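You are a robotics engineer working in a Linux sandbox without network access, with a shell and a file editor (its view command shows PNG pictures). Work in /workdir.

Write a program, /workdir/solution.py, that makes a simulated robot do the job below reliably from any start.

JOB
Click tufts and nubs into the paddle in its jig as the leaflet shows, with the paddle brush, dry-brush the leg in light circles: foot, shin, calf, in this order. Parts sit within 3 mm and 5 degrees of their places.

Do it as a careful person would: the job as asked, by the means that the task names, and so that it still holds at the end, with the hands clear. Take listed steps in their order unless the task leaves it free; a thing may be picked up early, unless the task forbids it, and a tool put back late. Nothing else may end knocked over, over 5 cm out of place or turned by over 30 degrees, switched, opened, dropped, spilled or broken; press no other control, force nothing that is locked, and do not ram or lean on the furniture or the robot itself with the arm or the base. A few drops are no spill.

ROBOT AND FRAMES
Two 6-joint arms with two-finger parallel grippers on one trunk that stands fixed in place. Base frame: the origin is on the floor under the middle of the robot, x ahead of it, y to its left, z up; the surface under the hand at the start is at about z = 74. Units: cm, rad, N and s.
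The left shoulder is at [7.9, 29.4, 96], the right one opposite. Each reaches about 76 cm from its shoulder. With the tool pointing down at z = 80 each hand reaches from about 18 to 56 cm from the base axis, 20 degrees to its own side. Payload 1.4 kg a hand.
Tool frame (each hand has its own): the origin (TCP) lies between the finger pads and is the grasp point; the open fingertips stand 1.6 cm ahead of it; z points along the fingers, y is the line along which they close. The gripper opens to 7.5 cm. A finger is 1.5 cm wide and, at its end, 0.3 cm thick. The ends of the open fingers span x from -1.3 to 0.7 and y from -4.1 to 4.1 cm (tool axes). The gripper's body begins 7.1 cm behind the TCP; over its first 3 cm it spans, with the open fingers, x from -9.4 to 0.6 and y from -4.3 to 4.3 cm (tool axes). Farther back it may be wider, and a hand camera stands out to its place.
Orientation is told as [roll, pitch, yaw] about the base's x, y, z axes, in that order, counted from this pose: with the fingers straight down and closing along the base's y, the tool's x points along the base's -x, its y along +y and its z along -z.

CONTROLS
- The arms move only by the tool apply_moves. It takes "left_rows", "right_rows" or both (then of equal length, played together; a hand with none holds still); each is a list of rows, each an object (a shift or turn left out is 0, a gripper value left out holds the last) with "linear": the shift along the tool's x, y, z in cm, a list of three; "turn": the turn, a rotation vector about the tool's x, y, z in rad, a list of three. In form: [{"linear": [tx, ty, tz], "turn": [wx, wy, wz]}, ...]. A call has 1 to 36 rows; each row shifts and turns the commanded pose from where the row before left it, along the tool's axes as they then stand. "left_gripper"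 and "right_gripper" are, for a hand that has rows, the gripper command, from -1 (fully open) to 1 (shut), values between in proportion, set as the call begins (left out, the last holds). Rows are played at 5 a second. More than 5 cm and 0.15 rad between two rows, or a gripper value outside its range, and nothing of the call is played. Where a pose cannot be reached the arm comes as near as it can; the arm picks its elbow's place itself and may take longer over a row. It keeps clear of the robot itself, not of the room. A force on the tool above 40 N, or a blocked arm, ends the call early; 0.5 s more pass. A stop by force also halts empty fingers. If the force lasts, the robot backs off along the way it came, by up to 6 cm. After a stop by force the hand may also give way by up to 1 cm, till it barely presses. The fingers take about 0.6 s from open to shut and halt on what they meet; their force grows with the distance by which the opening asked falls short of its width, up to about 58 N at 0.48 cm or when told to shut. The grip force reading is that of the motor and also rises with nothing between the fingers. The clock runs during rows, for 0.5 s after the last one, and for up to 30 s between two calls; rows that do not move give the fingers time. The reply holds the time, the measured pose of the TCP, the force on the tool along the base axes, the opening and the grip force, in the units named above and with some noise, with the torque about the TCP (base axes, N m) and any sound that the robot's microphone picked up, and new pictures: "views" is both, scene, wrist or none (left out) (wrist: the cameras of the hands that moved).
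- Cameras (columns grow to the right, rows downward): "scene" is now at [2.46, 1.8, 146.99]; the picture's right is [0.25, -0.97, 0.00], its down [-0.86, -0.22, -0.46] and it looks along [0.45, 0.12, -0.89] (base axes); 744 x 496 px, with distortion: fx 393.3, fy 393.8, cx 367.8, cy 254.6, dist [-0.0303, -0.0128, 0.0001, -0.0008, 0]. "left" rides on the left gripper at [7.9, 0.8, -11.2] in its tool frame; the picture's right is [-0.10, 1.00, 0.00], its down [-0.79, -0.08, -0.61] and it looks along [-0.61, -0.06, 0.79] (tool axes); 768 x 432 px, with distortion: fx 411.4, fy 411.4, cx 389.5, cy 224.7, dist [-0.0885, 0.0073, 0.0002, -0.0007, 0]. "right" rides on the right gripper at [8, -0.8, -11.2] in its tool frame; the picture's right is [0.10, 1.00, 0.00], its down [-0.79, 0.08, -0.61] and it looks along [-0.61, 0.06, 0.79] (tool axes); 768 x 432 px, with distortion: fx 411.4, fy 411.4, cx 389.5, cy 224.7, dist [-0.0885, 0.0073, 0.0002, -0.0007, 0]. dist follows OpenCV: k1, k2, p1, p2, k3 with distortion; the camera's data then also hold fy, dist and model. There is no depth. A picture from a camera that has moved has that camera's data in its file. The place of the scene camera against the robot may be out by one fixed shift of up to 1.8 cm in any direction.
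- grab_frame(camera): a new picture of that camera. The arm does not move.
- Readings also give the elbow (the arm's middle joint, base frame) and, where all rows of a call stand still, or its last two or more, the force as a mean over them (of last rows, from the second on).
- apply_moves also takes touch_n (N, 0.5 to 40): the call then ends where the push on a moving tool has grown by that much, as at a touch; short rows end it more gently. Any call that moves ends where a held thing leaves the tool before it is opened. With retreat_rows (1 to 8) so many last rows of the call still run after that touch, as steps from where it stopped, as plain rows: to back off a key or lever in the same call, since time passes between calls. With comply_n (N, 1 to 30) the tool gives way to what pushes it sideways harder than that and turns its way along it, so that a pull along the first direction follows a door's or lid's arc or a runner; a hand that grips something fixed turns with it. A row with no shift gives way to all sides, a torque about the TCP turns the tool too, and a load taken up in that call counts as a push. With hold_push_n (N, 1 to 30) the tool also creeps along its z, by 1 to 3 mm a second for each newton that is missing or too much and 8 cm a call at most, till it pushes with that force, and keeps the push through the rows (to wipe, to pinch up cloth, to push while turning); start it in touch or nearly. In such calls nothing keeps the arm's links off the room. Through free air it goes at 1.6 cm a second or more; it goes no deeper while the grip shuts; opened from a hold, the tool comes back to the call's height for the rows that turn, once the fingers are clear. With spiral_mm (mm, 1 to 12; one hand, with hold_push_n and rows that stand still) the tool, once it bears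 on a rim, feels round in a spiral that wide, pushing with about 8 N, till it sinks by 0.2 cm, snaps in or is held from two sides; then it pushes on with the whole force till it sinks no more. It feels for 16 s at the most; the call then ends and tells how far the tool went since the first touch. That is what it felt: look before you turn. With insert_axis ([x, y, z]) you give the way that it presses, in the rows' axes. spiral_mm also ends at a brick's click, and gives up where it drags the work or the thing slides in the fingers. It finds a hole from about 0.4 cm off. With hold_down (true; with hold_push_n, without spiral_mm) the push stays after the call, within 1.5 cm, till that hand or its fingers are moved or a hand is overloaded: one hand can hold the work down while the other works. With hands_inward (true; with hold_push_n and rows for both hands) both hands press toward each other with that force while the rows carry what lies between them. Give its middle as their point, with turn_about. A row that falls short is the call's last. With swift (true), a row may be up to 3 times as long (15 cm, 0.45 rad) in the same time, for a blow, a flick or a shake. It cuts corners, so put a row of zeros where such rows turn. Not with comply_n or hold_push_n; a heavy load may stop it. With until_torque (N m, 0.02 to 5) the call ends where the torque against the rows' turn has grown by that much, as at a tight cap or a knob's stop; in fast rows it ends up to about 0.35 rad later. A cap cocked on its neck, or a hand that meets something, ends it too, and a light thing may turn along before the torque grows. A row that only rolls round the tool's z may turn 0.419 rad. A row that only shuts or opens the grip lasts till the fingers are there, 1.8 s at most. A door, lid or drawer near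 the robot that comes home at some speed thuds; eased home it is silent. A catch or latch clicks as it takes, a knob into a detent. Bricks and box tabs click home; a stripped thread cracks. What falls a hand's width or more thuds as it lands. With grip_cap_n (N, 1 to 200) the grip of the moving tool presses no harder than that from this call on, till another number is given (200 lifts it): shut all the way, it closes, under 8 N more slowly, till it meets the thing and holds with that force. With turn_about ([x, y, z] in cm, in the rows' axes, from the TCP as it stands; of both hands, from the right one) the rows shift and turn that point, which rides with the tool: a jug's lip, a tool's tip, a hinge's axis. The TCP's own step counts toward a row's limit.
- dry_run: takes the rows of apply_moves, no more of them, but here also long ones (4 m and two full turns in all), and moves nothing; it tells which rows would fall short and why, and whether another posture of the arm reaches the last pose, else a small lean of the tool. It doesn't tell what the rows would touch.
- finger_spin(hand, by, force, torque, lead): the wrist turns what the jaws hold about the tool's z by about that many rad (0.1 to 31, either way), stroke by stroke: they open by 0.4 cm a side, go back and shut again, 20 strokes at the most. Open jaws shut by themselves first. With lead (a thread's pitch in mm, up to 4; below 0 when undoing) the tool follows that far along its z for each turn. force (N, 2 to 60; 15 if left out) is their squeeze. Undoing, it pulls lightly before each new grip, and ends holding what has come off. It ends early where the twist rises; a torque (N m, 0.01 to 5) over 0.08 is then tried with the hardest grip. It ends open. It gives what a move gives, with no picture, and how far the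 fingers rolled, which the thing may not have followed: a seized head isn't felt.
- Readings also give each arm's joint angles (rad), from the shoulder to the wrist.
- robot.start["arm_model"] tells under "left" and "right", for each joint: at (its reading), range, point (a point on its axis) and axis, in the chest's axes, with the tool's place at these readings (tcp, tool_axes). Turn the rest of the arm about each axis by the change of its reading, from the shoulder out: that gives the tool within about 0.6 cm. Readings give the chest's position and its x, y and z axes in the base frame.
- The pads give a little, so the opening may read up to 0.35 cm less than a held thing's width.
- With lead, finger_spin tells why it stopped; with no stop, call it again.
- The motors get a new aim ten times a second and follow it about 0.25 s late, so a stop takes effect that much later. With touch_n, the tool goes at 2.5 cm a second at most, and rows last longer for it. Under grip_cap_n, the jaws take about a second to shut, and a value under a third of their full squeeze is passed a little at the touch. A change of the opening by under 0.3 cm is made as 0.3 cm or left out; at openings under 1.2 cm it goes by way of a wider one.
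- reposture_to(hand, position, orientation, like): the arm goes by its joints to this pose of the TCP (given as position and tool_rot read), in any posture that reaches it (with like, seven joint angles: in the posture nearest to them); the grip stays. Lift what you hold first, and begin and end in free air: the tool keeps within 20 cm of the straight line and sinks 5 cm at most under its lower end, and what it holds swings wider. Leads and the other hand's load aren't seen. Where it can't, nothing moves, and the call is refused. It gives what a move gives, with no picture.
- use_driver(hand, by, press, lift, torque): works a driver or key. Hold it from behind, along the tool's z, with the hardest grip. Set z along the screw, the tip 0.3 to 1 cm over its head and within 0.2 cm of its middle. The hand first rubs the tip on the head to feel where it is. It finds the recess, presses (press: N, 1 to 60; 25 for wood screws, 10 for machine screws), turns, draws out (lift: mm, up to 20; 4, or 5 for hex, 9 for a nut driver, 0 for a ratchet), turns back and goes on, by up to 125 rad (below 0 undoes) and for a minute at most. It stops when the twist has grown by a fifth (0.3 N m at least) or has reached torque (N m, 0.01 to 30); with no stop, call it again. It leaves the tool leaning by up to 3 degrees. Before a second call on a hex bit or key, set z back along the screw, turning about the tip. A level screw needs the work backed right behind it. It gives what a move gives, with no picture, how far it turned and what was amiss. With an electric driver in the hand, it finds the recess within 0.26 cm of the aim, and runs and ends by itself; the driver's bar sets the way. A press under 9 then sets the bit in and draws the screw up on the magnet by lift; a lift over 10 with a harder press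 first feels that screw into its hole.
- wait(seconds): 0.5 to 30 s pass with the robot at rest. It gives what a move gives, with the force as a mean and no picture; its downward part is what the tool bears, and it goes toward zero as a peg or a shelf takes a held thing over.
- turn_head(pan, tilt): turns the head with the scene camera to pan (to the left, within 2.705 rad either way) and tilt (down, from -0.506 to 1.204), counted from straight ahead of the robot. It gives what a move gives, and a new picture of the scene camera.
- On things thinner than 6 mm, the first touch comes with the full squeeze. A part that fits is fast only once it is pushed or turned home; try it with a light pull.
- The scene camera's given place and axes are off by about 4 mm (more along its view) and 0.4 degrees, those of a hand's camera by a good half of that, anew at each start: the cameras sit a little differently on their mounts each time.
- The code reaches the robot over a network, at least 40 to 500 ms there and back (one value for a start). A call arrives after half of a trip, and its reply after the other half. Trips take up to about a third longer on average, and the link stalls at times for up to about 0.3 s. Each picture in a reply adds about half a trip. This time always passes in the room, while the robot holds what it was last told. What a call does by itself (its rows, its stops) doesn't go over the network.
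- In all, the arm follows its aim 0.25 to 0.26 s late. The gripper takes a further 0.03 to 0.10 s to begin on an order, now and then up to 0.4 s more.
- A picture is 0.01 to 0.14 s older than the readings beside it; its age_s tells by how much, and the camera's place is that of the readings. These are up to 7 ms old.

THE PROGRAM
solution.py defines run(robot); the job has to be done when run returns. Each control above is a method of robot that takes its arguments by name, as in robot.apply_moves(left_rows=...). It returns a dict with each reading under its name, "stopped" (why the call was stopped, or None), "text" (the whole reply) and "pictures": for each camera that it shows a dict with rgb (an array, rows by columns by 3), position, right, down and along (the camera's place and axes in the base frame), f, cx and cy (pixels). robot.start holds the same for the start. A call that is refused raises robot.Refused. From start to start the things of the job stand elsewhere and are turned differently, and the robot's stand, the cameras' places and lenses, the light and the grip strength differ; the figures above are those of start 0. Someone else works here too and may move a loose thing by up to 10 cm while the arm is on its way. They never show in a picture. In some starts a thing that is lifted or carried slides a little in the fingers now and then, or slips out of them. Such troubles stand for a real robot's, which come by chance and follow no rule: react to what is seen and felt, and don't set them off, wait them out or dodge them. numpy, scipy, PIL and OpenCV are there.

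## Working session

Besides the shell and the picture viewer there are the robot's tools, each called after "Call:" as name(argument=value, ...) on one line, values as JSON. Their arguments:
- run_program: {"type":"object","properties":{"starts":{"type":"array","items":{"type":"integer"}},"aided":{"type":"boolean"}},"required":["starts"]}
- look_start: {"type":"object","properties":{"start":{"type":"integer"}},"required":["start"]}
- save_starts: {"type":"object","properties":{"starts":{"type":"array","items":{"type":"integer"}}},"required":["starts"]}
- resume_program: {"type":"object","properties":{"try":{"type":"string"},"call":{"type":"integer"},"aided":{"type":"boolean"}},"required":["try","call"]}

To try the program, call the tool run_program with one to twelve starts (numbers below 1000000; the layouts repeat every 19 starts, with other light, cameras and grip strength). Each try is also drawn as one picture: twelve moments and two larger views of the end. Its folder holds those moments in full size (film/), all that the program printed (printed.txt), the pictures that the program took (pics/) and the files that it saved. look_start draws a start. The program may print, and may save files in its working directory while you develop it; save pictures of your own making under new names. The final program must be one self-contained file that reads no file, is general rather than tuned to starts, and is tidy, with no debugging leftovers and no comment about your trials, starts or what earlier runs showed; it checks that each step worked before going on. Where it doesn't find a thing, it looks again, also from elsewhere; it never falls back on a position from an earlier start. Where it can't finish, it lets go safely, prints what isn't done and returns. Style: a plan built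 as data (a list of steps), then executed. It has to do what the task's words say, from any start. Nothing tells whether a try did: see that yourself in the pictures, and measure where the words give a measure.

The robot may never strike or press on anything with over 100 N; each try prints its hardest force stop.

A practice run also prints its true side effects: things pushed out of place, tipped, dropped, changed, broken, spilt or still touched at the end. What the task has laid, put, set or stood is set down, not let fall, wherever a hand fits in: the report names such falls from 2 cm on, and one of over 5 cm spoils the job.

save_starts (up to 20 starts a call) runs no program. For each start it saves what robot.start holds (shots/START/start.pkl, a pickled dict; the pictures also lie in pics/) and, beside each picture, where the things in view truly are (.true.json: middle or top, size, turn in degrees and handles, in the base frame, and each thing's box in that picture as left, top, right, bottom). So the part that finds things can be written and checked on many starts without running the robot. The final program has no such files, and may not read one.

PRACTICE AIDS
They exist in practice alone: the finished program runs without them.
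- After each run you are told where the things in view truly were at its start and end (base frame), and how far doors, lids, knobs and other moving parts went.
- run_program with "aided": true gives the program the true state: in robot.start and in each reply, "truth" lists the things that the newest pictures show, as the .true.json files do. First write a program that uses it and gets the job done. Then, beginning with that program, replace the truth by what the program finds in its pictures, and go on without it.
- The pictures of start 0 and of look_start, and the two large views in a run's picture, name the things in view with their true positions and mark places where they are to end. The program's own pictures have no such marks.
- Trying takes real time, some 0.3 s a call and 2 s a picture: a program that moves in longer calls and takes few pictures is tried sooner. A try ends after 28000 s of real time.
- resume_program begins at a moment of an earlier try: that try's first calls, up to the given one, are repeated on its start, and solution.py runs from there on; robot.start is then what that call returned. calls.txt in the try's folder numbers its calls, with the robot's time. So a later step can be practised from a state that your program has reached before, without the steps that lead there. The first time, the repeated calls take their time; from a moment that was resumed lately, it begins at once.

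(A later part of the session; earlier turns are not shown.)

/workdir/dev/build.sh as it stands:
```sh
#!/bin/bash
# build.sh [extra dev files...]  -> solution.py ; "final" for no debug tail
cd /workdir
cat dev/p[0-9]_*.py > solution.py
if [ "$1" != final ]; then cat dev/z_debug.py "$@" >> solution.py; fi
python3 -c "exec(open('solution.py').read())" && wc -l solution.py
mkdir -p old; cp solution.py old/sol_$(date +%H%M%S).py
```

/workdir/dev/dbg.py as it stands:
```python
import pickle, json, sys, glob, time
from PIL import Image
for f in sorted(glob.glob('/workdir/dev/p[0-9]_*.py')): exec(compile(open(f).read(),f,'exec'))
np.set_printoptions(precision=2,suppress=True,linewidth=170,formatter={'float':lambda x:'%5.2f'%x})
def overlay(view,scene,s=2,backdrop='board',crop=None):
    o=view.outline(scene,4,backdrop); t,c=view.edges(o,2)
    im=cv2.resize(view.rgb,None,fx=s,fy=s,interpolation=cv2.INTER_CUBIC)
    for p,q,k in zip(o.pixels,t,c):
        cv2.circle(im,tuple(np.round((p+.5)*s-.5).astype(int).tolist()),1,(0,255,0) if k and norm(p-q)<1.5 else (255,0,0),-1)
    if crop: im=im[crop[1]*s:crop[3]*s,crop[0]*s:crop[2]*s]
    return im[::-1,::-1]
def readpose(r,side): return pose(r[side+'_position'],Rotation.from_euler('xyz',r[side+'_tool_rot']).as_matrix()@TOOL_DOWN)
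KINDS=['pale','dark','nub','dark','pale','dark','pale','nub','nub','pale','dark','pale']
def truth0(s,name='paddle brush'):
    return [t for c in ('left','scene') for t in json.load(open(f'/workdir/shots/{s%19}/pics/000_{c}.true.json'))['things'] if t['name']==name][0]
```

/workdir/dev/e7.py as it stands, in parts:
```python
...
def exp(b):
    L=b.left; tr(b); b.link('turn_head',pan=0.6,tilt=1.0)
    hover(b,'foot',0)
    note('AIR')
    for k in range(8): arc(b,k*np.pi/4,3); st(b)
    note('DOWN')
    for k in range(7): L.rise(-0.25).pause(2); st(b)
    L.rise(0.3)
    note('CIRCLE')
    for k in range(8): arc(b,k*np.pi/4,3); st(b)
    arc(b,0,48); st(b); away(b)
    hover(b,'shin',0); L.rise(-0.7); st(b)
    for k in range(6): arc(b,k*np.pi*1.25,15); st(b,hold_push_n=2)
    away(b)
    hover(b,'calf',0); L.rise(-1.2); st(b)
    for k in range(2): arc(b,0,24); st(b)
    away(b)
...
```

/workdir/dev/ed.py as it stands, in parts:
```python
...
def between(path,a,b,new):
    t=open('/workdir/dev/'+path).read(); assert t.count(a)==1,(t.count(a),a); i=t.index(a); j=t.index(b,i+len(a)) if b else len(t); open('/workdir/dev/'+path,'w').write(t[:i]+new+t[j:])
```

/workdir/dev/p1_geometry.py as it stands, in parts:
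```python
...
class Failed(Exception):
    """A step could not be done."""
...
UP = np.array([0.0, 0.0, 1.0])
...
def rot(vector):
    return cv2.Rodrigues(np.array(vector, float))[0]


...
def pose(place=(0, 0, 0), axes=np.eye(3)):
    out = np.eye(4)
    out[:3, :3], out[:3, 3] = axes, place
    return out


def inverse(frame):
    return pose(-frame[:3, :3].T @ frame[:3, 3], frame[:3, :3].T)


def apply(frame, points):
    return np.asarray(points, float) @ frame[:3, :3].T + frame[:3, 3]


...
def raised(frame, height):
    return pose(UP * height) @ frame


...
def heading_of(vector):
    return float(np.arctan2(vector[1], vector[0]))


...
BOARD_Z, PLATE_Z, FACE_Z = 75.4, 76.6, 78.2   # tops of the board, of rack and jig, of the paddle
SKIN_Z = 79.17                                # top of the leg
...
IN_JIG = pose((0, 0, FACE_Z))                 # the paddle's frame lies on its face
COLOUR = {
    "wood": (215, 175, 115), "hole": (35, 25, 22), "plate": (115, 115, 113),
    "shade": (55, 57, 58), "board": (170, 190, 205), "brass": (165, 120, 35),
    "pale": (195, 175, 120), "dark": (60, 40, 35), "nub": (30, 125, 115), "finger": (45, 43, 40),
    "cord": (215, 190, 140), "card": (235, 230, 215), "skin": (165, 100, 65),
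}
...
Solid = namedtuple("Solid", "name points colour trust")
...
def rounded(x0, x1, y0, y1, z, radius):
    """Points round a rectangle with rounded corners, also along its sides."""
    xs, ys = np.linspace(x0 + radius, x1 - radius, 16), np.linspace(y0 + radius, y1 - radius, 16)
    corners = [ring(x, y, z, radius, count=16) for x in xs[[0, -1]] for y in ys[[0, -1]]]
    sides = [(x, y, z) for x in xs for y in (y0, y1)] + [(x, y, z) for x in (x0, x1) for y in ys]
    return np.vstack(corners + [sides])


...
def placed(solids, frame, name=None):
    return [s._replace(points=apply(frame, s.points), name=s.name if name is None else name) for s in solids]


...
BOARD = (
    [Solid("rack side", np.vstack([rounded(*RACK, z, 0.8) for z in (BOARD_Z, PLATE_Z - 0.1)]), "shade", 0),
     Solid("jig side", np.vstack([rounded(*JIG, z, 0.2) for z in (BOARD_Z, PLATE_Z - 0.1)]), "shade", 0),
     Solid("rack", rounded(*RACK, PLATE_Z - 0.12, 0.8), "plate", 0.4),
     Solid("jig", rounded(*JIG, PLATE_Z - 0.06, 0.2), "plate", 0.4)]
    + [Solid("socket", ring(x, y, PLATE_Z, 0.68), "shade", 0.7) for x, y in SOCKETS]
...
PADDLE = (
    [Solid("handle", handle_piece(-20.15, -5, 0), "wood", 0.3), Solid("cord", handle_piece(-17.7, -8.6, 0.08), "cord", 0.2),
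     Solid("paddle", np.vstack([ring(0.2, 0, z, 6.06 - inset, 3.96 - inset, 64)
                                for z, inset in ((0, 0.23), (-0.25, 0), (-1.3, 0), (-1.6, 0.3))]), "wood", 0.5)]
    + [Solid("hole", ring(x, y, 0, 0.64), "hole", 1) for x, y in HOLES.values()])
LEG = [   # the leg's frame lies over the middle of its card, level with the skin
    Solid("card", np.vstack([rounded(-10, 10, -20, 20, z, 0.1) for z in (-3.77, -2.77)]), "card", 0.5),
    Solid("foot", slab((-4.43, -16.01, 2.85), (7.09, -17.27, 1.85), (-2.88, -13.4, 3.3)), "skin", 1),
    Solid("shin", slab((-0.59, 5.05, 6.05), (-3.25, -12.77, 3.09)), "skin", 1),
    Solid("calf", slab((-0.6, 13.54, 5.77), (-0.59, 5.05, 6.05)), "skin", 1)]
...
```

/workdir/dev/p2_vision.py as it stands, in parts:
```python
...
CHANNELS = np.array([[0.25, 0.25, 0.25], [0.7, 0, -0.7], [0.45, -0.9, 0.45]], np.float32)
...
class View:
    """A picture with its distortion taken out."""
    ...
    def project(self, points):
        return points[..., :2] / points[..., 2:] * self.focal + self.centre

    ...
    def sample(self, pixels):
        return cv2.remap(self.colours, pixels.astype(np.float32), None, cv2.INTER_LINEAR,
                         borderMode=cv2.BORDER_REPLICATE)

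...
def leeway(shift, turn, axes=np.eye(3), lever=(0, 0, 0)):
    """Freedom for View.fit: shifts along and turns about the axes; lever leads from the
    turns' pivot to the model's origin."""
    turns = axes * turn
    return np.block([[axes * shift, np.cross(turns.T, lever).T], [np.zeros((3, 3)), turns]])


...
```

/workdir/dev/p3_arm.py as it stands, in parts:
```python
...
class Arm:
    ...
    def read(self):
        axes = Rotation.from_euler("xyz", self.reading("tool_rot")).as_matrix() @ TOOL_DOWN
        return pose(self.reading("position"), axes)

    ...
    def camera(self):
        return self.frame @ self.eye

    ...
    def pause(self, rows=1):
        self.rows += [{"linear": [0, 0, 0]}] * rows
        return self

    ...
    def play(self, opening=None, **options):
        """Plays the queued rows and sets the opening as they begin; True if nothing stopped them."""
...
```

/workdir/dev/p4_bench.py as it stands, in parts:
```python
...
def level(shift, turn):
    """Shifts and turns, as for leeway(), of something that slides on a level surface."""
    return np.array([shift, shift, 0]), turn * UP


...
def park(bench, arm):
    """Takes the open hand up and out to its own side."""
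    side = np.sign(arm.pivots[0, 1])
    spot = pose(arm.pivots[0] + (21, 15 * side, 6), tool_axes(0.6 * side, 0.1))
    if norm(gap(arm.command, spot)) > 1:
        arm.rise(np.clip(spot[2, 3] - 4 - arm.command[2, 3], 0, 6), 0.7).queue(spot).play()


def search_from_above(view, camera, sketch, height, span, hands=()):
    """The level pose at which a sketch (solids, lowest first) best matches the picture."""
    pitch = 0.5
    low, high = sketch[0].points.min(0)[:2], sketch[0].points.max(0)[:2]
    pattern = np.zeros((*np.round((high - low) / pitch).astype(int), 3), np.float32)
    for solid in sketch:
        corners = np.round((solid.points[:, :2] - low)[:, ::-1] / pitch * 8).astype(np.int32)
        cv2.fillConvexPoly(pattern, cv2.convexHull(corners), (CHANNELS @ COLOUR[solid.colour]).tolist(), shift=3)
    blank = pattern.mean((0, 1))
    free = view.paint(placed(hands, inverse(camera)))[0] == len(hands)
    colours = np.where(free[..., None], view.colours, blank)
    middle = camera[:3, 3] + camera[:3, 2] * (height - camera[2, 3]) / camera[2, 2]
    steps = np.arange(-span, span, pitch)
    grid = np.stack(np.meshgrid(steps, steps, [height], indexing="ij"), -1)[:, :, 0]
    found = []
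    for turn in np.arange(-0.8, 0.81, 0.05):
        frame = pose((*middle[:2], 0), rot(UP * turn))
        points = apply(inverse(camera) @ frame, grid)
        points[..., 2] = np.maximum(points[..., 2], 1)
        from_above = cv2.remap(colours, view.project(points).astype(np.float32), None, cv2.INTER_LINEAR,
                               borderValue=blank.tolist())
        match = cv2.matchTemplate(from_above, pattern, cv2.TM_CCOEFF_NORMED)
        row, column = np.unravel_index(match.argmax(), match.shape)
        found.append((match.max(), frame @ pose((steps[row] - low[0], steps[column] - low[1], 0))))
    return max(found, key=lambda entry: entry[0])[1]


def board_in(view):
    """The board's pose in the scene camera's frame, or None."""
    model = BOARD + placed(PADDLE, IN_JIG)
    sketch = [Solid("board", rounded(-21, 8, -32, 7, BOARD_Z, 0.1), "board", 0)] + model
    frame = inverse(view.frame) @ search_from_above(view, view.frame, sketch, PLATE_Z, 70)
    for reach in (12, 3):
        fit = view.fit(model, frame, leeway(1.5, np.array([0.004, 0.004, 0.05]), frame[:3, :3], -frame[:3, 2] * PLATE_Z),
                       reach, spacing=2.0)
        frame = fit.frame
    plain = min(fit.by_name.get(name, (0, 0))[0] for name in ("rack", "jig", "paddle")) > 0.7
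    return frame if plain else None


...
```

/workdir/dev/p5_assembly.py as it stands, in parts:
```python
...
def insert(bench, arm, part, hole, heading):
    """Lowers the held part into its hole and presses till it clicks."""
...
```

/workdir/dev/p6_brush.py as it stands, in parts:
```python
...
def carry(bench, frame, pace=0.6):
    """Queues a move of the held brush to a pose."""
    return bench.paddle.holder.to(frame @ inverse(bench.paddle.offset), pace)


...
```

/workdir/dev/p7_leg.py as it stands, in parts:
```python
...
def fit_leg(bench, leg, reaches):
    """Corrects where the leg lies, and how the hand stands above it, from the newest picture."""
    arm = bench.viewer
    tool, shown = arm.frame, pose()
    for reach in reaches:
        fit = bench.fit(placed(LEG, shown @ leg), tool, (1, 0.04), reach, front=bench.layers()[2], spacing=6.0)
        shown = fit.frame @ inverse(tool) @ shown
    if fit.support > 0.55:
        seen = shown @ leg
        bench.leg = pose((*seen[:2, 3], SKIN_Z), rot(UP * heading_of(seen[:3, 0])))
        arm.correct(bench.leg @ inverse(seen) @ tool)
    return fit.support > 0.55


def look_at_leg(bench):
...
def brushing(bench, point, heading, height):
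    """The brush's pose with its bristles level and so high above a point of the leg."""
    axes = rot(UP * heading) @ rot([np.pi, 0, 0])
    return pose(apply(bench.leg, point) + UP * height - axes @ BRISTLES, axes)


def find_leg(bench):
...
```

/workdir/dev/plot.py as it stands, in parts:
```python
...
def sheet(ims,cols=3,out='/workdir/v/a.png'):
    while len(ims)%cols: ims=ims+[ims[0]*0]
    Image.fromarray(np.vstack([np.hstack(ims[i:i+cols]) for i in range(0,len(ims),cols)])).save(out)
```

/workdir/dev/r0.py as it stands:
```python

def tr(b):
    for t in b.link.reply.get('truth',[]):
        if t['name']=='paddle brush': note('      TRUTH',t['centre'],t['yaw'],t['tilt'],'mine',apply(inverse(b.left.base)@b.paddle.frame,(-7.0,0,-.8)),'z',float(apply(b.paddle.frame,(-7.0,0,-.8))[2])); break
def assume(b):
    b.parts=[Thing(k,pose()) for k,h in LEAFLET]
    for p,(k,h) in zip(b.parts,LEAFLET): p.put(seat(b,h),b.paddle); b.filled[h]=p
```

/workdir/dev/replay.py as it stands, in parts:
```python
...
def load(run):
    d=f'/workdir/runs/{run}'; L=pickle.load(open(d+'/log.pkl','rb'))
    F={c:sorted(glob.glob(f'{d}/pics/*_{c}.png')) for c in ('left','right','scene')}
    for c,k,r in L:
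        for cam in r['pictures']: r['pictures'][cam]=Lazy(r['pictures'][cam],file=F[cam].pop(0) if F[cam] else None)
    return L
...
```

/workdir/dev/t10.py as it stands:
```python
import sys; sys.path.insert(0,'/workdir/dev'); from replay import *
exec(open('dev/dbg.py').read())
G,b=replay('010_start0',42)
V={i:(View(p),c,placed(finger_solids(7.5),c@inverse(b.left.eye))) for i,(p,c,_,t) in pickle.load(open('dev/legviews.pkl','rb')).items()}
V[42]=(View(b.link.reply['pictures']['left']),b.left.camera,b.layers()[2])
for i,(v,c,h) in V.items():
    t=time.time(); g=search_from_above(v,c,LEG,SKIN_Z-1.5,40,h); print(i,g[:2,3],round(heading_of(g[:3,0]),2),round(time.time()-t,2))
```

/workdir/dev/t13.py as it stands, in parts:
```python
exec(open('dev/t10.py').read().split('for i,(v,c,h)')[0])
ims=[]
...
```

View /workdir/v/a.png

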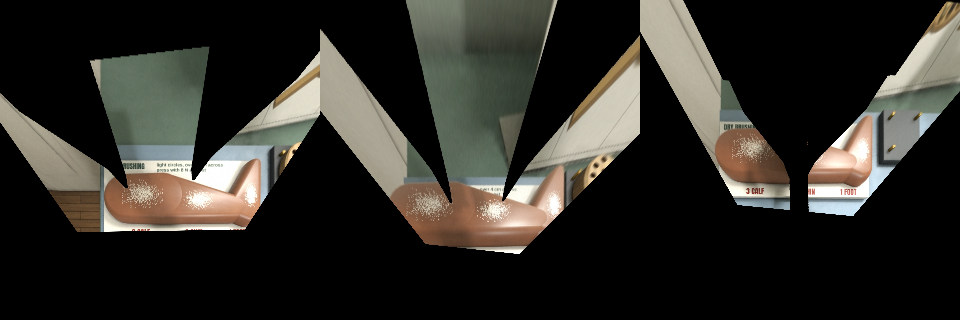

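```bash
cd /workdir && cat > dev/t14.py <<'E'
exec(open('dev/t10.py').read().split('for i,(v,c,h)')[0])
src=open('dev/p4_bench.py').read(); src=src[src.index('def search_from_above'):src.index('def board_in')]
M=[Solid("board", rounded(-13, 13, -23, 23, 0, 0.1), "board", 0)]
for name,s in (('normed',src),('plain',src.replace('TM_CCOEFF_NORMED','TM_CCOEFF'))):
  for sk in (LEG,M+LEG):
    exec(s); print(name,len(sk))
    for i,(v,c,h) in V.items():
        g=search_from_above(v,c,sk,SKIN_Z-1.5,40,h); print('  ',i,g[:2,3],round(heading_of(g[:3,0]),2),end='')
    print()
E
python3 dev/t14.py
```

```text
normed 4
   9 [-6.81 29.05] -0.05   10 [-6.90 29.63] 0.0   11 [-7.20 28.96] 0.0   12 [-13.53 17.93] -0.65   13 [-8.01 32.36] -0.3   14 [0.71 5.59] 0.75   15 [-6.95 29.92] 0.0   16 [-7.22 28.65] 0.0   17 [-6.45 30.31] 0.0   18 [-7.39 28.46] 0.05   42 [-15.25 32.73] -0.8
normed 5
   9 [-6.58 28.80] -0.15   10 [-6.90 29.63] 0.0   11 [-7.20 28.96] 0.0   12 [-3.41 28.82] -0.8   13 [-8.01 32.36] -0.3   14 [-8.94 36.22] -0.25   15 [-6.95 29.92] 0.0   16 [-2.97 46.01] -0.35   17 [-6.95 30.31] 0.0   18 [-31.39 0.83] -0.4   42 [-7.27 30.50] -0.05
plain 4
   9 [-6.81 29.05] -0.05   10 [-6.90 29.63] 0.0   11 [-7.20 28.96] 0.0   12 [-11.77 18.74] -0.6   13 [-7.26 31.08] -0.1   14 [-10.61 36.26] -0.2   15 [-6.95 29.92] 0.0   16 [-3.22 46.07] -0.3   17 [-6.45 30.31] 0.0   18 [-31.70 -1.24] -0.45   42 [-15.25 32.73] -0.8
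plain 5
   9 [-6.09 28.72] -0.15   10 [-6.90 29.63] 0.0   11 [-7.20 28.96] 0.0   12 [-3.06 28.46] -0.8   13 [-7.68 31.73] -0.3   14 [-8.52 34.55] -0.15   15 [-6.95 29.92] 0.0   16 [-2.97 46.01] -0.35   17 [-6.95 29.81] 0.0   18 [-30.93 0.64] -0.4   42 [-7.27 30.50] -0.05
```

```bash
cd /workdir && ls runs; python3 - <<'E'
import sys,glob; sys.path.insert(0,'dev'); from replay import *
import cv2
ims=[]
for r in sorted(glob.glob('runs/009_*')):
    f=sorted(glob.glob(r+'/pics/*_scene.png'))[1]; ims.append(cv2.resize(np.array(Image.open(f).convert('RGB')),None,fx=.55,fy=.55))
sheet(ims,3)
E
```

```text
002_start0
003_start0
004_start0
005_start14
005_start15
005_start4
005_start5
006_start0
006_start1
006_start2
006_start4
007_start0
007_start4
008_start1
008_start12
008_start15
008_start17
008_start2
008_start22
008_start4
008_start8
009_start21
009_start29
009_start31
009_start34
009_start35
009_start36
010_start0
010_start15
```

View /workdir/v/a.png

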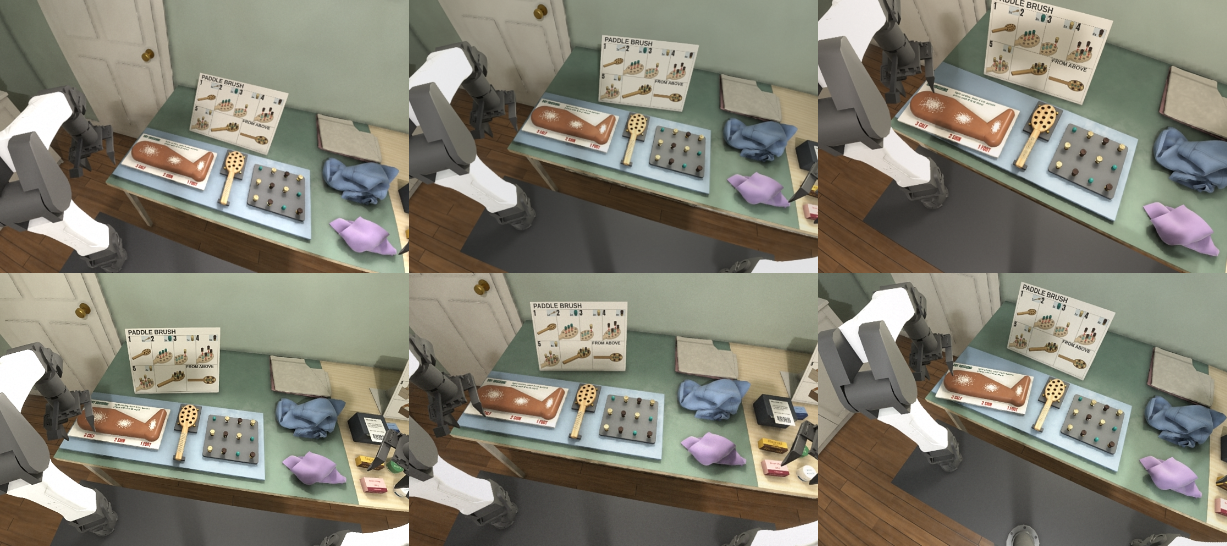

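```bash
cd /workdir && python3 - <<'E'
import sys; sys.path.insert(0,'dev'); from ed import *
between('p4_bench.py','def search_from_above','def colour_at','''def search_from_above(view, camera, sketch, height):
    """The level pose at which a sketch (solids, lowest first) best matches the picture."""
    pitch = 0.5
    low, high = sketch[0].points.min(0)[:2], sketch[0].points.max(0)[:2]
    pattern = np.zeros((*np.round((high - low) / pitch).astype(int), 3), np.float32)
    for solid in sketch:
        corners = np.round((solid.points[:, :2] - low)[:, ::-1] / pitch * 8).astype(np.int32)
        cv2.fillConvexPoly(pattern, cv2.convexHull(corners), (CHANNELS @ COLOUR[solid.colour]).tolist(), shift=3)
    middle = camera[:3, 3] + camera[:3, 2] * (height - camera[2, 3]) / camera[2, 2]
    steps = np.arange(-70, 70, pitch)
    grid = np.stack(np.meshgrid(steps, steps, [height], indexing="ij"), -1)[:, :, 0]
    found = []
    for turn in np.arange(-0.8, 0.81, 0.05):
        frame = pose((*middle[:2], 0), rot(UP * turn))
        points = apply(inverse(camera) @ frame, grid)
        points[..., 2] = np.maximum(points[..., 2], 1)
        match = cv2.matchTemplate(view.sample(view.project(points)), pattern, cv2.TM_CCOEFF_NORMED)
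        row, column = np.unravel_index(match.argmax(), match.shape)
        found.append((match.max(), frame @ pose((steps[row] - low[0], steps[column] - low[1], 0))))
    return max(found, key=lambda entry: entry[0])[1]


def board_in(view):
    """The board's pose in the head camera's frame, or None."""
    model = BOARD + placed(PADDLE, IN_JIG)
    sketch = [Solid("board", rounded(-21, 8, -32, 7, BOARD_Z, 0.1), "board", 0)] + model
    frame = inverse(view.frame) @ search_from_above(view, view.frame, sketch, PLATE_Z)
    for reach in (12, 3):
        fit = view.fit(model, frame, leeway(1.5, np.array([0.004, 0.004, 0.05]), frame[:3, :3], -frame[:3, 2] * PLATE_Z),
                       reach, spacing=2.0)
        frame = fit.frame
    plain = min(fit.by_name.get(name, (0, 0))[0] for name in ("rack", "jig")) > 0.7
    return frame if plain else None


def leg_in(view, board):
    """The leg's pose in the board's frame, from the head camera's picture, or None."""
    sketch = [Solid("board", rounded(-12, 12, -22, 22, 0, 0.1), "board", 0)] + LEG
    frame = board @ raised(search_from_above(view, inverse(board), sketch, SKIN_Z - 1.5), SKIN_Z)
    for reach in (6, 3):
        fit = view.fit(LEG, frame, leeway(*level(1, 0.05), frame[:3, :3]), reach, spacing=2.0)
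        frame = fit.frame
    return inverse(board) @ frame if fit.support > 0.6 else None


def overviews(bench):
    """With the hands parked, yields head pictures that show the board, and its pose in each."""
    for arm in bench.arms:
        park(bench, arm)
    pan, tilt = bench.link.reply["head pan, tilt"]
    for aside, down in ((0, 0), (0.3, -0.1), (-0.3, -0.1), (0.7, -0.2), (-0.7, -0.2), (0, -0.4), (0, 0)):
        bench.link("turn_head", pan=float(pan + aside), tilt=float(min(tilt + down, 1.2)))
        view = bench.link.view("scene")
        board = board_in(view)
        if board is not None:
            yield view, board


''')
between('p4_bench.py','''    for arm in bench.arms:
        park(bench, arm)
    pan, tilt = bench.link.reply["head pan, tilt"]
    for aside, down in ((0, 0), (0.3, -0.1), (-0.3, -0.1), (0.7, -0.2), (-0.7, -0.2), (0, -0.4)):''','''    for arm in bench.arms:
        seen''','''    view, board = next(overviews(bench), (None, None))
    if view is None:
        raise Failed("the board is not to be seen")
''')
between('p7_leg.py','def look_at_leg','def brushing','''def look_at_leg(bench):
    arm = bench.left
    bench.view, bench.viewer = bench.link.view(arm.side), arm
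    return fit_leg(bench, bench.leg, (12, 6)) or fit_leg(bench, bench.leg, (33, 12, 6))


''')
between('p7_leg.py','def find_leg',None,'''def find_leg(bench):
    for view, board in overviews(bench):
        bench.leg = leg_in(view, board)
        if bench.leg is not None:
            for height in (16, 11):
                carry(bench, brushing(bench, (3, -3, 0), 0, height)).pause().play(views="wrist")
                if look_at_leg(bench):
                    return
    raise Failed("the leg is not to be seen")


''')
E
sed -i 's/fit.support > 0.55/fit.support > 0.65/g' dev/p7_leg.py
cat > dev/t10.py <<'E'
import sys; sys.path.insert(0,'/workdir/dev'); from replay import *
exec(open('dev/dbg.py').read())
_f=View.fit
def f(*a,**k):
    global S; r=_f(*a,**k); S=r.support; return r
View.fit=f
for r in sorted(glob.glob('runs/00[89]*')+glob.glob('runs/010*')):
    L=load(r[5:]); p=[x[2]['pictures']['scene'] for x in L[1:] if 'scene' in x[2]['pictures']][0]
    v=View(p); B=board_in(v); l=leg_in(v,B)
    print(r,None if l is None else (l[:3,3],round(heading_of(l[:3,0])*57.3,1)),round(S,2))
E
python3 dev/t10.py
```

```text
runs/008_start1 (array([-6.65, 29.13, 79.17]), -0.1) 0.87
runs/008_start12 (array([-11.76, 28.49, 79.17]), 4.8) 0.99
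runs/008_start15 (array([-6.71, 29.15, 79.17]), -0.1) 0.92
runs/008_start17 (array([-10.10, 28.91, 79.17]), 12.4) 0.95
runs/008_start2 (array([-6.62, 29.09, 79.17]), -0.1) 0.91
runs/008_start22 (array([-6.76, 29.12, 79.17]), 0.0) 0.94
runs/008_start4 (array([-6.75, 29.17, 79.17]), -0.0) 0.94
runs/008_start8 (array([-6.62, 29.18, 79.17]), -0.2) 0.81
runs/009_start21 (array([-6.66, 29.09, 79.17]), -0.0) 0.99
runs/009_start29 (array([-6.52, 29.17, 79.17]), -0.2) 0.98
runs/009_start31 (array([-11.74, 28.56, 79.17]), 4.7) 0.98
runs/009_start34 (array([-6.68, 29.15, 79.17]), -0.1) 0.94
runs/009_start35 (array([-6.69, 29.13, 79.17]), -0.1) 0.86
runs/009_start36 (array([-10.09, 28.95, 79.17]), 12.4) 0.97
runs/010_start0 (array([-6.78, 29.08, 79.17]), 0.0) 0.94
runs/010_start15 (array([-6.70, 29.16, 79.17]), -0.1) 0.92
```

```bash
cd /workdir && sed -i "s/; b.link('turn_head',pan=0.6,tilt=1.0)//" dev/e7.py && dev/build.sh dev/r0.py dev/e7.py && tail -3 runs/009_start34/calls.txt
```

```text
1221 solution.py
179 419.7 s apply_moves
180 420.9 s apply_moves
181 423.2 s apply_moves
```

Call:
resume_program(try="009_start34", call=181, aided=true)

```text
start 34: the program ran to its end; ended at 625 s after 78 calls; force stops 0; side effects: none; picture: runs/011_start34/film.png
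truly, at the start (base frame, cm): massage nub middle [37.0, -7.2, 77.2], turned -90.0 degrees; massage nub middle [44.5, -12.7, 77.2], turned -90.0 degrees; massage nub middle [52.0, 3.8, 77.2], turned -90.0 degrees; pale bristle tuft middle [37.0, 3.8, 77.5], turned -90.0 degrees; dark bristle tuft middle [44.5, -1.7, 77.5], turned -90.0 degrees; pale bristle tuft middle [52.0, -12.7, 77.5], turned -90.0 degrees; dark bristle tuft middle [37.0, -12.7, 77.5], turned -90.0 degrees; pale bristle tuft middle [44.5, -7.2, 77.5], turned -90.0 degrees; dark bristle tuft middle [52.0, -7.2, 77.5], turned -90.0 degrees; pale bristle tuft middle [52.0, -1.7, 77.5], turned -90.0 degrees; dark bristle tuft middle [37.0, -1.7, 77.5], turned -90.0 degrees; pale bristle tuft middle [44.5, 3.8, 77.5], turned -90.0 degrees; paddle brush middle [44.3, 15.3, 77.4], turned -90.0 degrees; practice leg middle [44.5, 44.3, 77.3], turned -90.0 degrees; purple face cloth middle [35.3, -36.5, 76.8], its own corners [[37.5, -25.3, 74.3], [41.1, -37.0, 74.5], [31.8, -48.0, 74.3], [41.6, -34.8, 78.6]], 21% lying open; brush work board middle [44.5, 23.8, 75.7], turned -90.0 degrees
truly, at the end (base frame, cm): massage nub middle [41.5, 40.8, 91.3], turned 64.0 degrees; pale bristle tuft middle [40.5, 39.1, 90.7], turned 62.0 degrees; pale bristle tuft middle [44.9, 38.2, 92.0], turned 59.0 degrees; dark bristle tuft middle [42.6, 38.3, 91.3], turned 65.0 degrees; pale bristle tuft middle [40.5, 42.5, 90.6], turned 41.0 degrees; paddle brush middle [36.5, 40.9, 91.2], turned 89.0 degrees; practice leg middle [44.5, 44.3, 77.3], turned -90.0 degrees; purple face cloth middle [35.3, -36.5, 76.8], its own corners [[37.5, -25.3, 74.3], [41.1, -37.0, 74.5], [31.8, -48.0, 74.3], [41.6, -34.8, 78.6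]], 21% lying open; brush work board middle [44.5, 23.8, 75.7], turned -90.0 degrees; blue sleep shorts middle [60.7, -39.4, 77.2], its own corners (two of the hem, then the upper outer ends) [[65.6, -43.4, 74.1], [63.6, -32.4, 74.1], [65.9, -30.7, 76.6], [69.9, -43.7, 74.5]], the middle of its top edge [61.5, -30.9, 78.5], 19% lying open; leaflet middle [75.8, 26.0, 87.3], turned -80.0 degrees
Done.
```

```bash
cd /workdir; awk '/== turn/,0' runs/011_start34/notes.txt | grep -v "miss" | cut -c1-200 | sed 's/  */ /g'
```

```text
== turn
 #16 p14 t459.9 L17 open 2.33 F[2.0, -0.7, -2.5] 
 #17 p16 t467.4 R33 open 6.20 F[0.2, -0.2, 1.4] 
 #18 p18 t469.9 R6 open 6.20 F[-2.5, -3.3, 1.0] 
 #19 p18 t471.9 R2 open 1.52 F[0.6, 0.3, 2.3] 
 #20 p18 t473.4 L1 open 6.22 F[4.1, -1.0, 0.0] 
 #21 p19 t475.1 L4 open 6.22 F[1.3, -0.7, -2.5] 
 #22 p19 t482.4 R31 open 1.50 F[-0.3, 1.4, 1.1] 
 #23 p20 t484.3 L5 open 6.22 F[-4.5, -1.3, -0.9] 
 #24 p21 t486.5 L5 open 6.22 F[0.1, 0.4, 2.1] 
 #25 p21 t488.2 L2 open 2.35 F[-4.2, 0.6, 0.2] 
 #26 p21 t489.6 R1 open 6.17 F[-0.1, -0.7, -0.3] 
 #27 p21 t491.9 R7 open 6.17 F[0.8, -0.3, -3.2] 
== leg
 #28 p21 t494.8 L10 open 2.35 F[-0.1, 0.4, -3.5] 
 #29 p21 t499.0 R36 open 6.17 F[1.3, 0.6, 1.7] right hand out of reach, approached as far as the arm can: row 15 (row 15: the arm would meet the robot's body; short by 0.8 cm and 0.035 rad)
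 #30 p22 t500.4 turn_head 
 #31 p23 t504.4 L10 open 2.35 F[-3.2, -0.7, -3.2] 
 fix [-0.45 0.03 -0.15] [-0.09 -1.42 0.00] tip [-14.23 26.16 97.19] sup 0.99
== exp
 TRUTH [39.7, 41.0, 98.6] 91.0 179 mine [37.13 42.48 98.80] z 98.59
 #32 p24 t507.1 L8 open 2.35 F[-1.2, 0.5, 1.3] 
 fix [0.10 -0.00 0.38] [0.02 0.88 0.00] tip [-17.90 13.66 85.68] sup 0.98
 H True 3.92 4.16 at [-1.45 -15.71] lag [-0.33 -0.14 -0.14] tilt [-2.03 0.20] T [-0.02, 0.11, -0.01] (83.0, 83.1)
 TRUTH [36.0, 28.6, 86.5] 89.0 179 mine [33.62 29.84 87.04] z 86.99
 #33 p25 t509.8 L8 open 2.35 F[-3.3, -0.4, -1.3] 
 fix [-0.02 0.01 -0.13] [-0.08 -0.29 0.00] tip [-14.58 13.76 82.92] sup 0.99
 H True 1.56 1.48 at [2.01 -15.70] lag [-0.63 -0.28 -0.12] tilt [-1.56 0.22] T [-0.04, 0.1, -0.03] (80.5, 80.6)
 #34 p26 t511.5 L3 open 2.35 F[-0.5, -0.3, 0.2] 
 fix [0.00 -0.01 0.02] [0.13 0.01 0.00] tip [-14.45 13.81 82.15] sup 0.96
 H True 0.74 0.75 at [2.18 -15.65] lag [-0.40 -0.28 -0.02] tilt [-1.34 0.14] T [-0.03, 0.11, -0.03] (79.8, 79.9)
 TRUTH [39.4, 28.6, 83.3] 90.0 179 mine [37.07 29.98 83.48] z 83.5
AIR
 #35 p27 t513.2 L3 open 2.35 F[4.1, -0.1, -2.1] 
 fix [0.00 -0.01 -0.02] [0.19 0.08 0.00] tip [-15.39 15.73 81.95] sup 0.98
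 H True 0.46 0.43 at [1.17 -13.46] lag [-0.47 0.03 -0.35] tilt [-2.03 -0.06] T [0.01, 0.12, 0.05] (79.4, 79.5)
 #36 p28 t514.9 L3 open 2.35 F[3.1, -0.7, -1.6] 
 fix [0.00 0.00 0.01] [-0.09 0.04 -0.00] tip [-17.44 16.44 81.97] sup 0.91
 H True 0.42 0.42 at [-0.94 -12.75] lag [-0.53 0.03 -0.41] tilt [-2.22 0.25] T [0.03, 0.1, 0.03] (79.3, 79.4)
 #37 p29 t516.6 L3 open 2.35 F[3.5, -0.3, -1.2] 
 fix [-0.02 0.05 0.03] [-0.90 -0.31 0.00] tip [-19.33 15.67 82.17] sup 0.99
 H True 0.63 0.71 at [-3.02 -13.41] lag [-0.45 -0.21 -0.22] tilt [-1.67 1.22] T [0.02, 0.1, -0.04] (79.5, 79.6)
 #38 p30 t518.3 L3 open 2.35 F[3.2, 0.9, -2.1] 
 fix [0.01 0.01 0.10] [-0.18 0.10 -0.00] tip [-20.07 13.81 82.34] sup 0.97
 H True 0.82 0.9 at [-3.89 -15.36] lag [-0.43 -0.37 -0.14] tilt [-1.55 1.19] T [-0.03, 0.12, -0.03] (79.5, 79.6)
 #39 p31 t520.0 L3 open 2.35 F[-3.6, 1.3, -1.5] 
 fix [0.01 -0.05 -0.13] [0.90 0.17 0.00] tip [-19.00 12.04 82.31] sup 0.99
 H True 1.12 0.96 at [-2.56 -17.28] lag [-0.24 -0.31 0.12] tilt [-1.04 -0.21] T [-0.02, 0.06, -0.02] (79.8, 79.9)
 #40 p32 t521.7 L3 open 2.35 F[-2.5, 0.2, -2.2] 
 fix [0.01 -0.03 -0.10] [0.59 0.13 0.00] tip [-16.81 11.20 82.11] sup 1.0
 H True 0.89 0.77 at [-0.22 -18.14] lag [-0.07 -0.38 0.11] tilt [-0.95 -1.02] T [-0.02, 0.05, -0.04] (79.8, 80.0)
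 #41 p33 t523.4 L3 open 2.35 F[-3.8, -0.2, -1.0] 
 fix [-0.00 -0.01 -0.00] [0.14 -0.02 -0.00] tip [-14.92 12.01 82.02] sup 0.98
 H True 0.68 0.68 at [1.79 -17.31] lag [-0.11 -0.11 0.06] tilt [-0.96 -1.21] T [0.0, 0.04, 0.06] (79.8, 79.9)
 #42 p34 t525.1 L3 open 2.35 F[-3.1, -0.8, -1.0] 
 fix [-0.02 0.03 0.12] [-0.66 -0.45 0.00] tip [-14.15 14.02 82.08] sup 0.99
 H True 0.58 0.77 at [2.56 -15.20] lag [-0.06 0.11 -0.00] tilt [-0.80 -0.32] T [-0.01, 0.05, 0.06] (79.8, 79.9)
DOWN
 #43 p35 t526.9 L3 open 2.35 F[-0.5, -0.2, 0.4] 
 fix [0.00 -0.00 0.04] [0.02 0.03 0.00] tip [-14.32 14.06 81.90] sup 0.99
 H True 0.48 0.51 at [2.36 -15.20] lag [-0.23 0.12 -0.07] tilt [-1.29 -0.28] T [0.02, 0.1, 0.05] (79.5, 79.6)
 #44 p36 t528.6 L3 open 2.35 F[0.5, -1.1, 0.6] 
 fix [0.00 -0.00 -0.01] [0.10 0.09 0.00] tip [-14.36 14.06 81.61] sup 0.98
 H True 0.2 0.18 at [2.31 -15.19] lag [-0.27 0.12 -0.13] tilt [-1.50 -0.38] T [-0.01, 0.15, 0.03] (79.2, 79.3)
 #45 p37 t530.3 L3 open 2.33 F[-2.1, -0.3, 3.0] 
 fix [0.00 0.00 0.04] [-0.02 0.03 -0.00] tip [-14.34 14.03 81.56] sup 0.98
 H True 0.12 0.15 at [2.33 -15.19] lag [-0.26 0.09 0.07] tilt [-1.41 -0.38] T [-0.04, -0.14, 0.04] (79.1, 79.3)
 #46 p38 t532.0 L3 open 2.33 F[-3.6, 0.2, 5.7] 
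 fix [-0.00 -0.00 0.03] [0.02 -0.11 -0.00] tip [-14.35 13.97 81.41] sup 0.98
 H True -0.03 0.02 at [2.33 -15.17] lag [-0.26 0.01 0.14] tilt [-1.30 -0.41] T [-0.1, -0.19, 0.01] (79.1, 79.2)
 #47 p39 t533.8 L3 open 2.33 F[-2.9, 0.5, 9.7] 
 fix [0.00 -0.00 0.04] [0.01 0.06 0.00] tip [-14.38 13.98 81.28] sup 0.98
 H True -0.14 -0.11 at [2.30 -15.12] lag [-0.29 0.04 0.24] tilt [-1.25 -0.44] T [-0.12, -0.2, 0.01] (79.1, 79.3)
 #48 p40 t535.5 L3 open 2.33 F[-3.3, -0.3, 11.5] 
 fix [-0.00 -0.00 0.01] [0.05 -0.06 -0.00] tip [-14.46 14.03 81.07] sup 0.98
 H True -0.39 -0.37 at [2.19 -15.08] lag [-0.37 0.09 0.18] tilt [-1.59 -0.46] T [-0.03, -0.24, 0.07] (79.1, 79.4)
 #49 p41 t537.2 L3 open 2.33 F[-3.3, -0.1, 10.4] 
 fix [0.00 0.00 0.01] [-0.01 0.02 -0.00] tip [-14.57 14.05 80.81] sup 0.95
 H True -0.68 -0.67 at [2.06 -15.07] lag [-0.48 0.15 0.11] tilt [-1.83 -0.45] T [-0.02, -0.23, 0.02] (79.1, 79.7)
CIRCLE
 #50 p42 t539.1 L4 open 2.33 F[2.8, -3.5, 2.0] 
 fix [0.01 0.01 -0.11] [-0.38 0.21 -0.00] tip [-14.62 15.10 80.75] sup 0.93
 H True -0.37 -0.51 at [2.03 -14.50] lag [0.33 -0.78 0.23] tilt [-0.54 2.17] T [0.1, -0.12, -0.08] (79.3, 80.0)
 #51 p43 t540.8 L3 open 2.33 F[3.4, -0.3, -0.3] 
 fix [-0.01 0.00 -0.04] [-0.12 -0.21 0.00] tip [-16.39 16.23 80.72] sup 0.99
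 H True -0.4 -0.41 at [0.26 -13.17] lag [0.57 -0.27 0.34] tilt [0.24 1.67] T [-0.02, -0.03, -0.01] (79.2, 80.0)
 #52 p44 t542.6 L3 open 2.33 F[2.9, 1.9, 0.1] 
 fix [0.00 0.00 0.06] [-0.15 0.02 -0.00] tip [-18.70 15.73 80.76] sup 0.97
 H True -0.53 -0.48 at [-2.25 -13.37] lag [0.23 -0.05 0.13] tilt [-0.37 1.15] T [-0.03, -0.02, -0.02] (79.1, 79.7)
 #53 p45 t544.3 L3 open 2.33 F[3.5, 0.6, -2.6] 
 fix [0.00 0.01 0.04] [-0.27 0.02 -0.00] tip [-19.75 13.91 80.85] sup 0.98
 H True -0.53 -0.49 at [-3.50 -15.23] lag [-0.06 -0.20 0.01] tilt [-0.99 1.12] T [-0.02, 0.03, -0.04] (79.0, 79.6)
 #54 p46 t546.0 L3 open 2.33 F[-5.0, 0.9, 2.8] 
 fix [-0.00 -0.02 0.01] [0.63 -0.03 -0.00] tip [-19.29 12.30 80.82] sup 0.98
 H True -0.6 -0.59 at [-2.96 -16.72] lag [-0.49 0.03 -0.13] tilt [-1.38 -0.57] T [0.03, -0.15, -0.01] (78.9, 79.6)
 #55 p47 t547.7 L3 open 2.33 F[-9.2, 1.8, 8.7] 
 fix [0.00 -0.00 0.11] [0.10 0.13 0.00] tip [-19.09 12.04 81.03] sup 0.98
 H True -1.18 -1.09 at [-3.00 -16.76] lag [-2.37 0.66 -0.98] tilt [-5.65 -1.89] T [0.15, -0.28, 0.08] (78.9, 79.5)
 #56 p48 t549.4 L3 open 2.33 F[-3.3, -0.4, 0.0] 
 fix [0.01 -0.01 -0.22] [0.45 0.19 0.00] tip [-15.47 12.31 80.58] sup 0.99
 H True -0.71 -0.97 at [0.96 -16.82] lag [-0.63 0.22 -0.31] tilt [-2.19 -1.35] T [0.03, 0.12, 0.06] (79.2, 80.3)
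 #57 p49 t551.1 L3 open 2.33 F[-1.8, -0.2, -1.4] 
 fix [-0.01 0.00 -0.01] [-0.17 -0.29 0.00] tip [-14.43 13.96 80.64] sup 0.96
 H True -0.77 -0.72 at [2.22 -15.24] lag [-0.33 0.06 -0.01] tilt [-1.12 -0.60] T [0.0, 0.03, 0.05] (79.4, 80.5)
 #58 p50 t559.4 L36 open 2.33 F[3.7, 0.3, -2.1] 
 #59 p51 t562.9 L12 open 2.33 F[-2.6, -0.8, -0.8] 
 fix [0.00 -0.00 0.01] [0.02 0.05 0.00] tip [-14.32 13.95 80.66] sup 0.96
 H True -0.68 -0.67 at [2.34 -15.24] lag [-0.22 0.05 0.05] tilt [-0.94 -0.57] T [-0.01, -0.03, 0.03] (79.4, 80.5)
 #60 p53 t566.0 L10 open 2.33 F[1.5, -0.4, -3.6] 
 fix [-0.16 0.01 -0.41] [-0.07 -0.77 0.00] tip [-18.48 26.16 90.87] sup 0.98
 TRUTH [35.6, 40.9, 92.7] 91.0 168 mine [33.04 42.33 92.19] z 92.26
 #61 p54 t568.1 L4 open 2.33 F[-2.2, -0.2, -1.0] 
 fix [0.01 0.01 0.09] [-0.11 0.07 -0.00] tip [-19.43 25.56 85.26] sup 0.9
 H True 3.82 3.9 at [-2.39 -3.69] lag [-0.41 -0.05 -0.25] tilt [-1.14 0.49] T [-0.05, 0.16, 0.02] (84.2, 85.2)
 TRUTH [34.6, 40.4, 87.1] 90.0 169 mine [32.13 41.77 86.56] z 86.61
 #62 p55 t571.0 L8 open 2.33 F[-1.4, 1.3, 0.5] 
 fix [0.02 0.02 0.20] [-0.33 0.26 -0.00] tip [-15.96 25.65 83.31] sup 0.88
 H True 1.78 1.94 at [1.03 -3.78] lag [-0.30 -0.31 0.00] tilt [-1.17 0.56] T [-0.02, 0.11, -0.03] (82.2, 83.2)
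 #63 p56 t572.8 L3 open 2.33 F[-0.1, 0.2, 0.4] 
 fix [0.01 -0.00 0.16] [0.08 0.12 0.00] tip [-16.11 25.66 82.21] sup 0.9
 H True 0.71 0.85 at [0.88 -3.66] lag [-0.17 -0.26 0.07] tilt [-1.13 0.36] T [0.0, 0.12, -0.05] (81.0, 82.0)
 TRUTH [38.0, 40.3, 83.8] 89.0 168 mine [35.47 41.87 83.51] z 83.56
 #64 p57 t574.1 L1 open 2.33 F[-0.5, -0.1, 0.1] 
 fix [0.00 -0.00 0.03] [0.06 0.01 0.00] tip [-16.21 25.68 81.55] sup 0.92
 H True 0.11 0.13 at [0.78 -3.67] lag [-0.26 -0.22 0.02] tilt [-1.41 0.43] T [0.01, 0.11, -0.07] (80.3, 81.3)
 #65 p58 t578.2 L15 open 2.33 F[-3.0, -1.1, -1.3] 
 fix [0.01 0.01 -0.02] [-0.21 0.22 -0.00] tip [-20.74 23.56 80.77] sup 0.97
 H True -0.62 -0.68 at [-4.07 -5.52] lag [-0.07 -0.33 -0.83] tilt [-1.64 0.61] T [-0.02, 0.08, -0.06] (79.4, 80.4)
 #66 p59 t582.3 L15 open 2.33 F[4.0, -0.7, 1.7] 
 fix [-0.01 0.00 -0.23] [-0.10 -0.51 0.00] tip [-17.27 28.30 79.81] sup 0.83
 H True -0.96 -1.11 at [0.13 -1.37] lag [1.45 0.08 -0.91] tilt [1.49 1.19] T [0.01, -0.07, -0.04] (79.1, 80.2)
 #67 p60 t586.4 L15 open 2.33 F[-8.6, -3.8, 5.9] 
 fix [0.02 -0.01 0.40] [0.38 0.92 0.00] tip [-18.60 23.33 80.48] sup 0.92
 H True -1.99 -1.74 at [-2.09 -5.77] lag [-1.94 -0.61 -2.16] tilt [-6.29 0.39] T [0.16, -0.24, 0.01] (78.9, 79.6)
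 #68 p61 t590.6 L15 open 2.33 F[2.2, 1.4, -2.2] 
 fix [-0.00 0.00 -0.31] [-0.26 -0.38 0.00] tip [-21.17 25.35 79.68] sup 0.92
 H True -1.54 -1.79 at [-4.43 -3.74] lag [0.29 -0.21 -1.80] tilt [-1.70 1.26] T [-0.08, 0.11, -0.06] (78.6, 79.7)
 #69 p62 t594.7 L15 open 2.33 F[0.8, 1.0, -0.8] 
 fix [-0.00 -0.00 -0.02] [0.10 -0.22 -0.00] tip [-16.46 27.54 80.06] sup 0.85
 H True -1.37 -1.36 at [0.70 -1.72] lag [0.30 0.10 -1.25] tilt [-1.42 0.22] T [0.02, 0.09, 0.08] (79.4, 80.7)
 #70 p63 t598.9 L15 open 2.33 F[-6.1, -0.7, 5.6] 
 fix [0.00 -0.00 0.28] [0.16 0.28 0.00] tip [-18.58 23.03 79.72] sup 0.99
 H True -2.09 -1.85 at [-1.94 -5.99] lag [0.13 -0.16 -2.04] tilt [-2.33 -0.20] T [0.14, -0.28, -0.02] (78.7, 80.0)
 #71 p65 t601.5 L7 open 2.33 F[0.6, -0.7, -3.2] 
 fix [-0.13 -0.03 -0.55] [0.16 -0.71 -0.00] tip [-17.77 26.16 89.21] sup 0.98
 TRUTH [36.3, 40.8, 91.2] 90.0 163 mine [33.80 42.38 90.55] z 90.6
 #72 p66 t604.2 L7 open 2.33 F[-2.6, -3.7, -0.8] 
 fix [0.03 -0.04 0.41] [0.52 0.36 0.00] tip [-17.48 39.14 83.87] sup 0.91
 H True 2.06 2.41 at [-0.03 9.50] lag [0.53 0.19 -1.95] tilt [-1.65 -0.65] T [-0.01, 0.09, 0.03] (83.1, 84.4)
 TRUTH [37.0, 53.7, 85.7] 90.0 165 mine [34.08 55.41 85.18] z 85.2
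 #73 p67 t606.3 L5 open 2.33 F[-3.2, -3.2, -0.6] 
 fix [0.00 0.01 0.01] [-0.09 0.06 -0.00] tip [-15.55 39.08 82.99] sup 0.92
 H True 1.56 1.57 at [1.87 9.32] lag [0.31 -0.11 -1.83] tilt [-1.47 -0.64] T [-0.04, 0.12, -0.04] (82.3, 83.6)
 #74 p68 t608.0 L3 open 2.33 F[-3.8, -2.5, -0.7] 
 fix [0.01 -0.00 0.03] [0.02 0.12 0.00] tip [-15.36 39.25 82.20] sup 0.94
 H True 0.72 0.73 at [2.06 9.47] lag [0.45 -0.20 -1.84] tilt [-1.77 -0.46] T [0.03, 0.09, 0.02] (81.5, 82.7)
 TRUTH [39.0, 53.9, 84.1] 89.0 165 mine [36.18 55.50 83.53] z 83.53
 #75 p69 t609.3 L1 open 2.33 F[-0.7, -0.2, 1.2] 
 fix [0.00 0.00 0.04] [-0.01 0.08 -0.00] tip [-15.36 39.28 81.27] sup 0.92
 H True -0.26 -0.23 at [2.01 9.43] lag [0.44 -0.18 -1.63] tilt [-1.95 -0.39] T [-0.03, 0.07, -0.05] (80.5, 81.8)
 #76 p70 t615.3 L24 open 2.33 F[-2.7, -3.3, -0.8] 
 fix [-0.01 -0.00 -0.04] [0.01 -0.23 -0.00] tip [-15.06 39.56 80.86] sup 0.93
 H True -0.49 -0.48 at [2.55 9.73] lag [0.78 0.25 -1.81] tilt [-0.97 -0.94] T [-0.02, 0.06, 0.02] (80.2, 81.5)
 #77 p71 t621.2 L24 open 2.33 F[-2.8, -3.0, -0.6] 
 fix [0.00 0.00 0.00] [-0.01 0.10 -0.00] tip [-15.16 39.55 80.91] sup 0.93
 H True -0.43 -0.45 at [2.43 9.71] lag [0.67 0.25 -1.77] tilt [-1.07 -0.91] T [0.02, 0.06, 0.02] (80.3, 81.6)
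 #78 p73 t624.3 L10 open 2.33 F[3.6, 2.3, -0.9] 
 fix [-0.07 0.11 -0.33] [-0.64 -0.38 0.00] tip [-17.60 26.30 89.27] sup 0.98
 TRUTH [36.5, 40.9, 91.2] 89.0 163 mine [33.89 42.57 90.70] z 90.66
```

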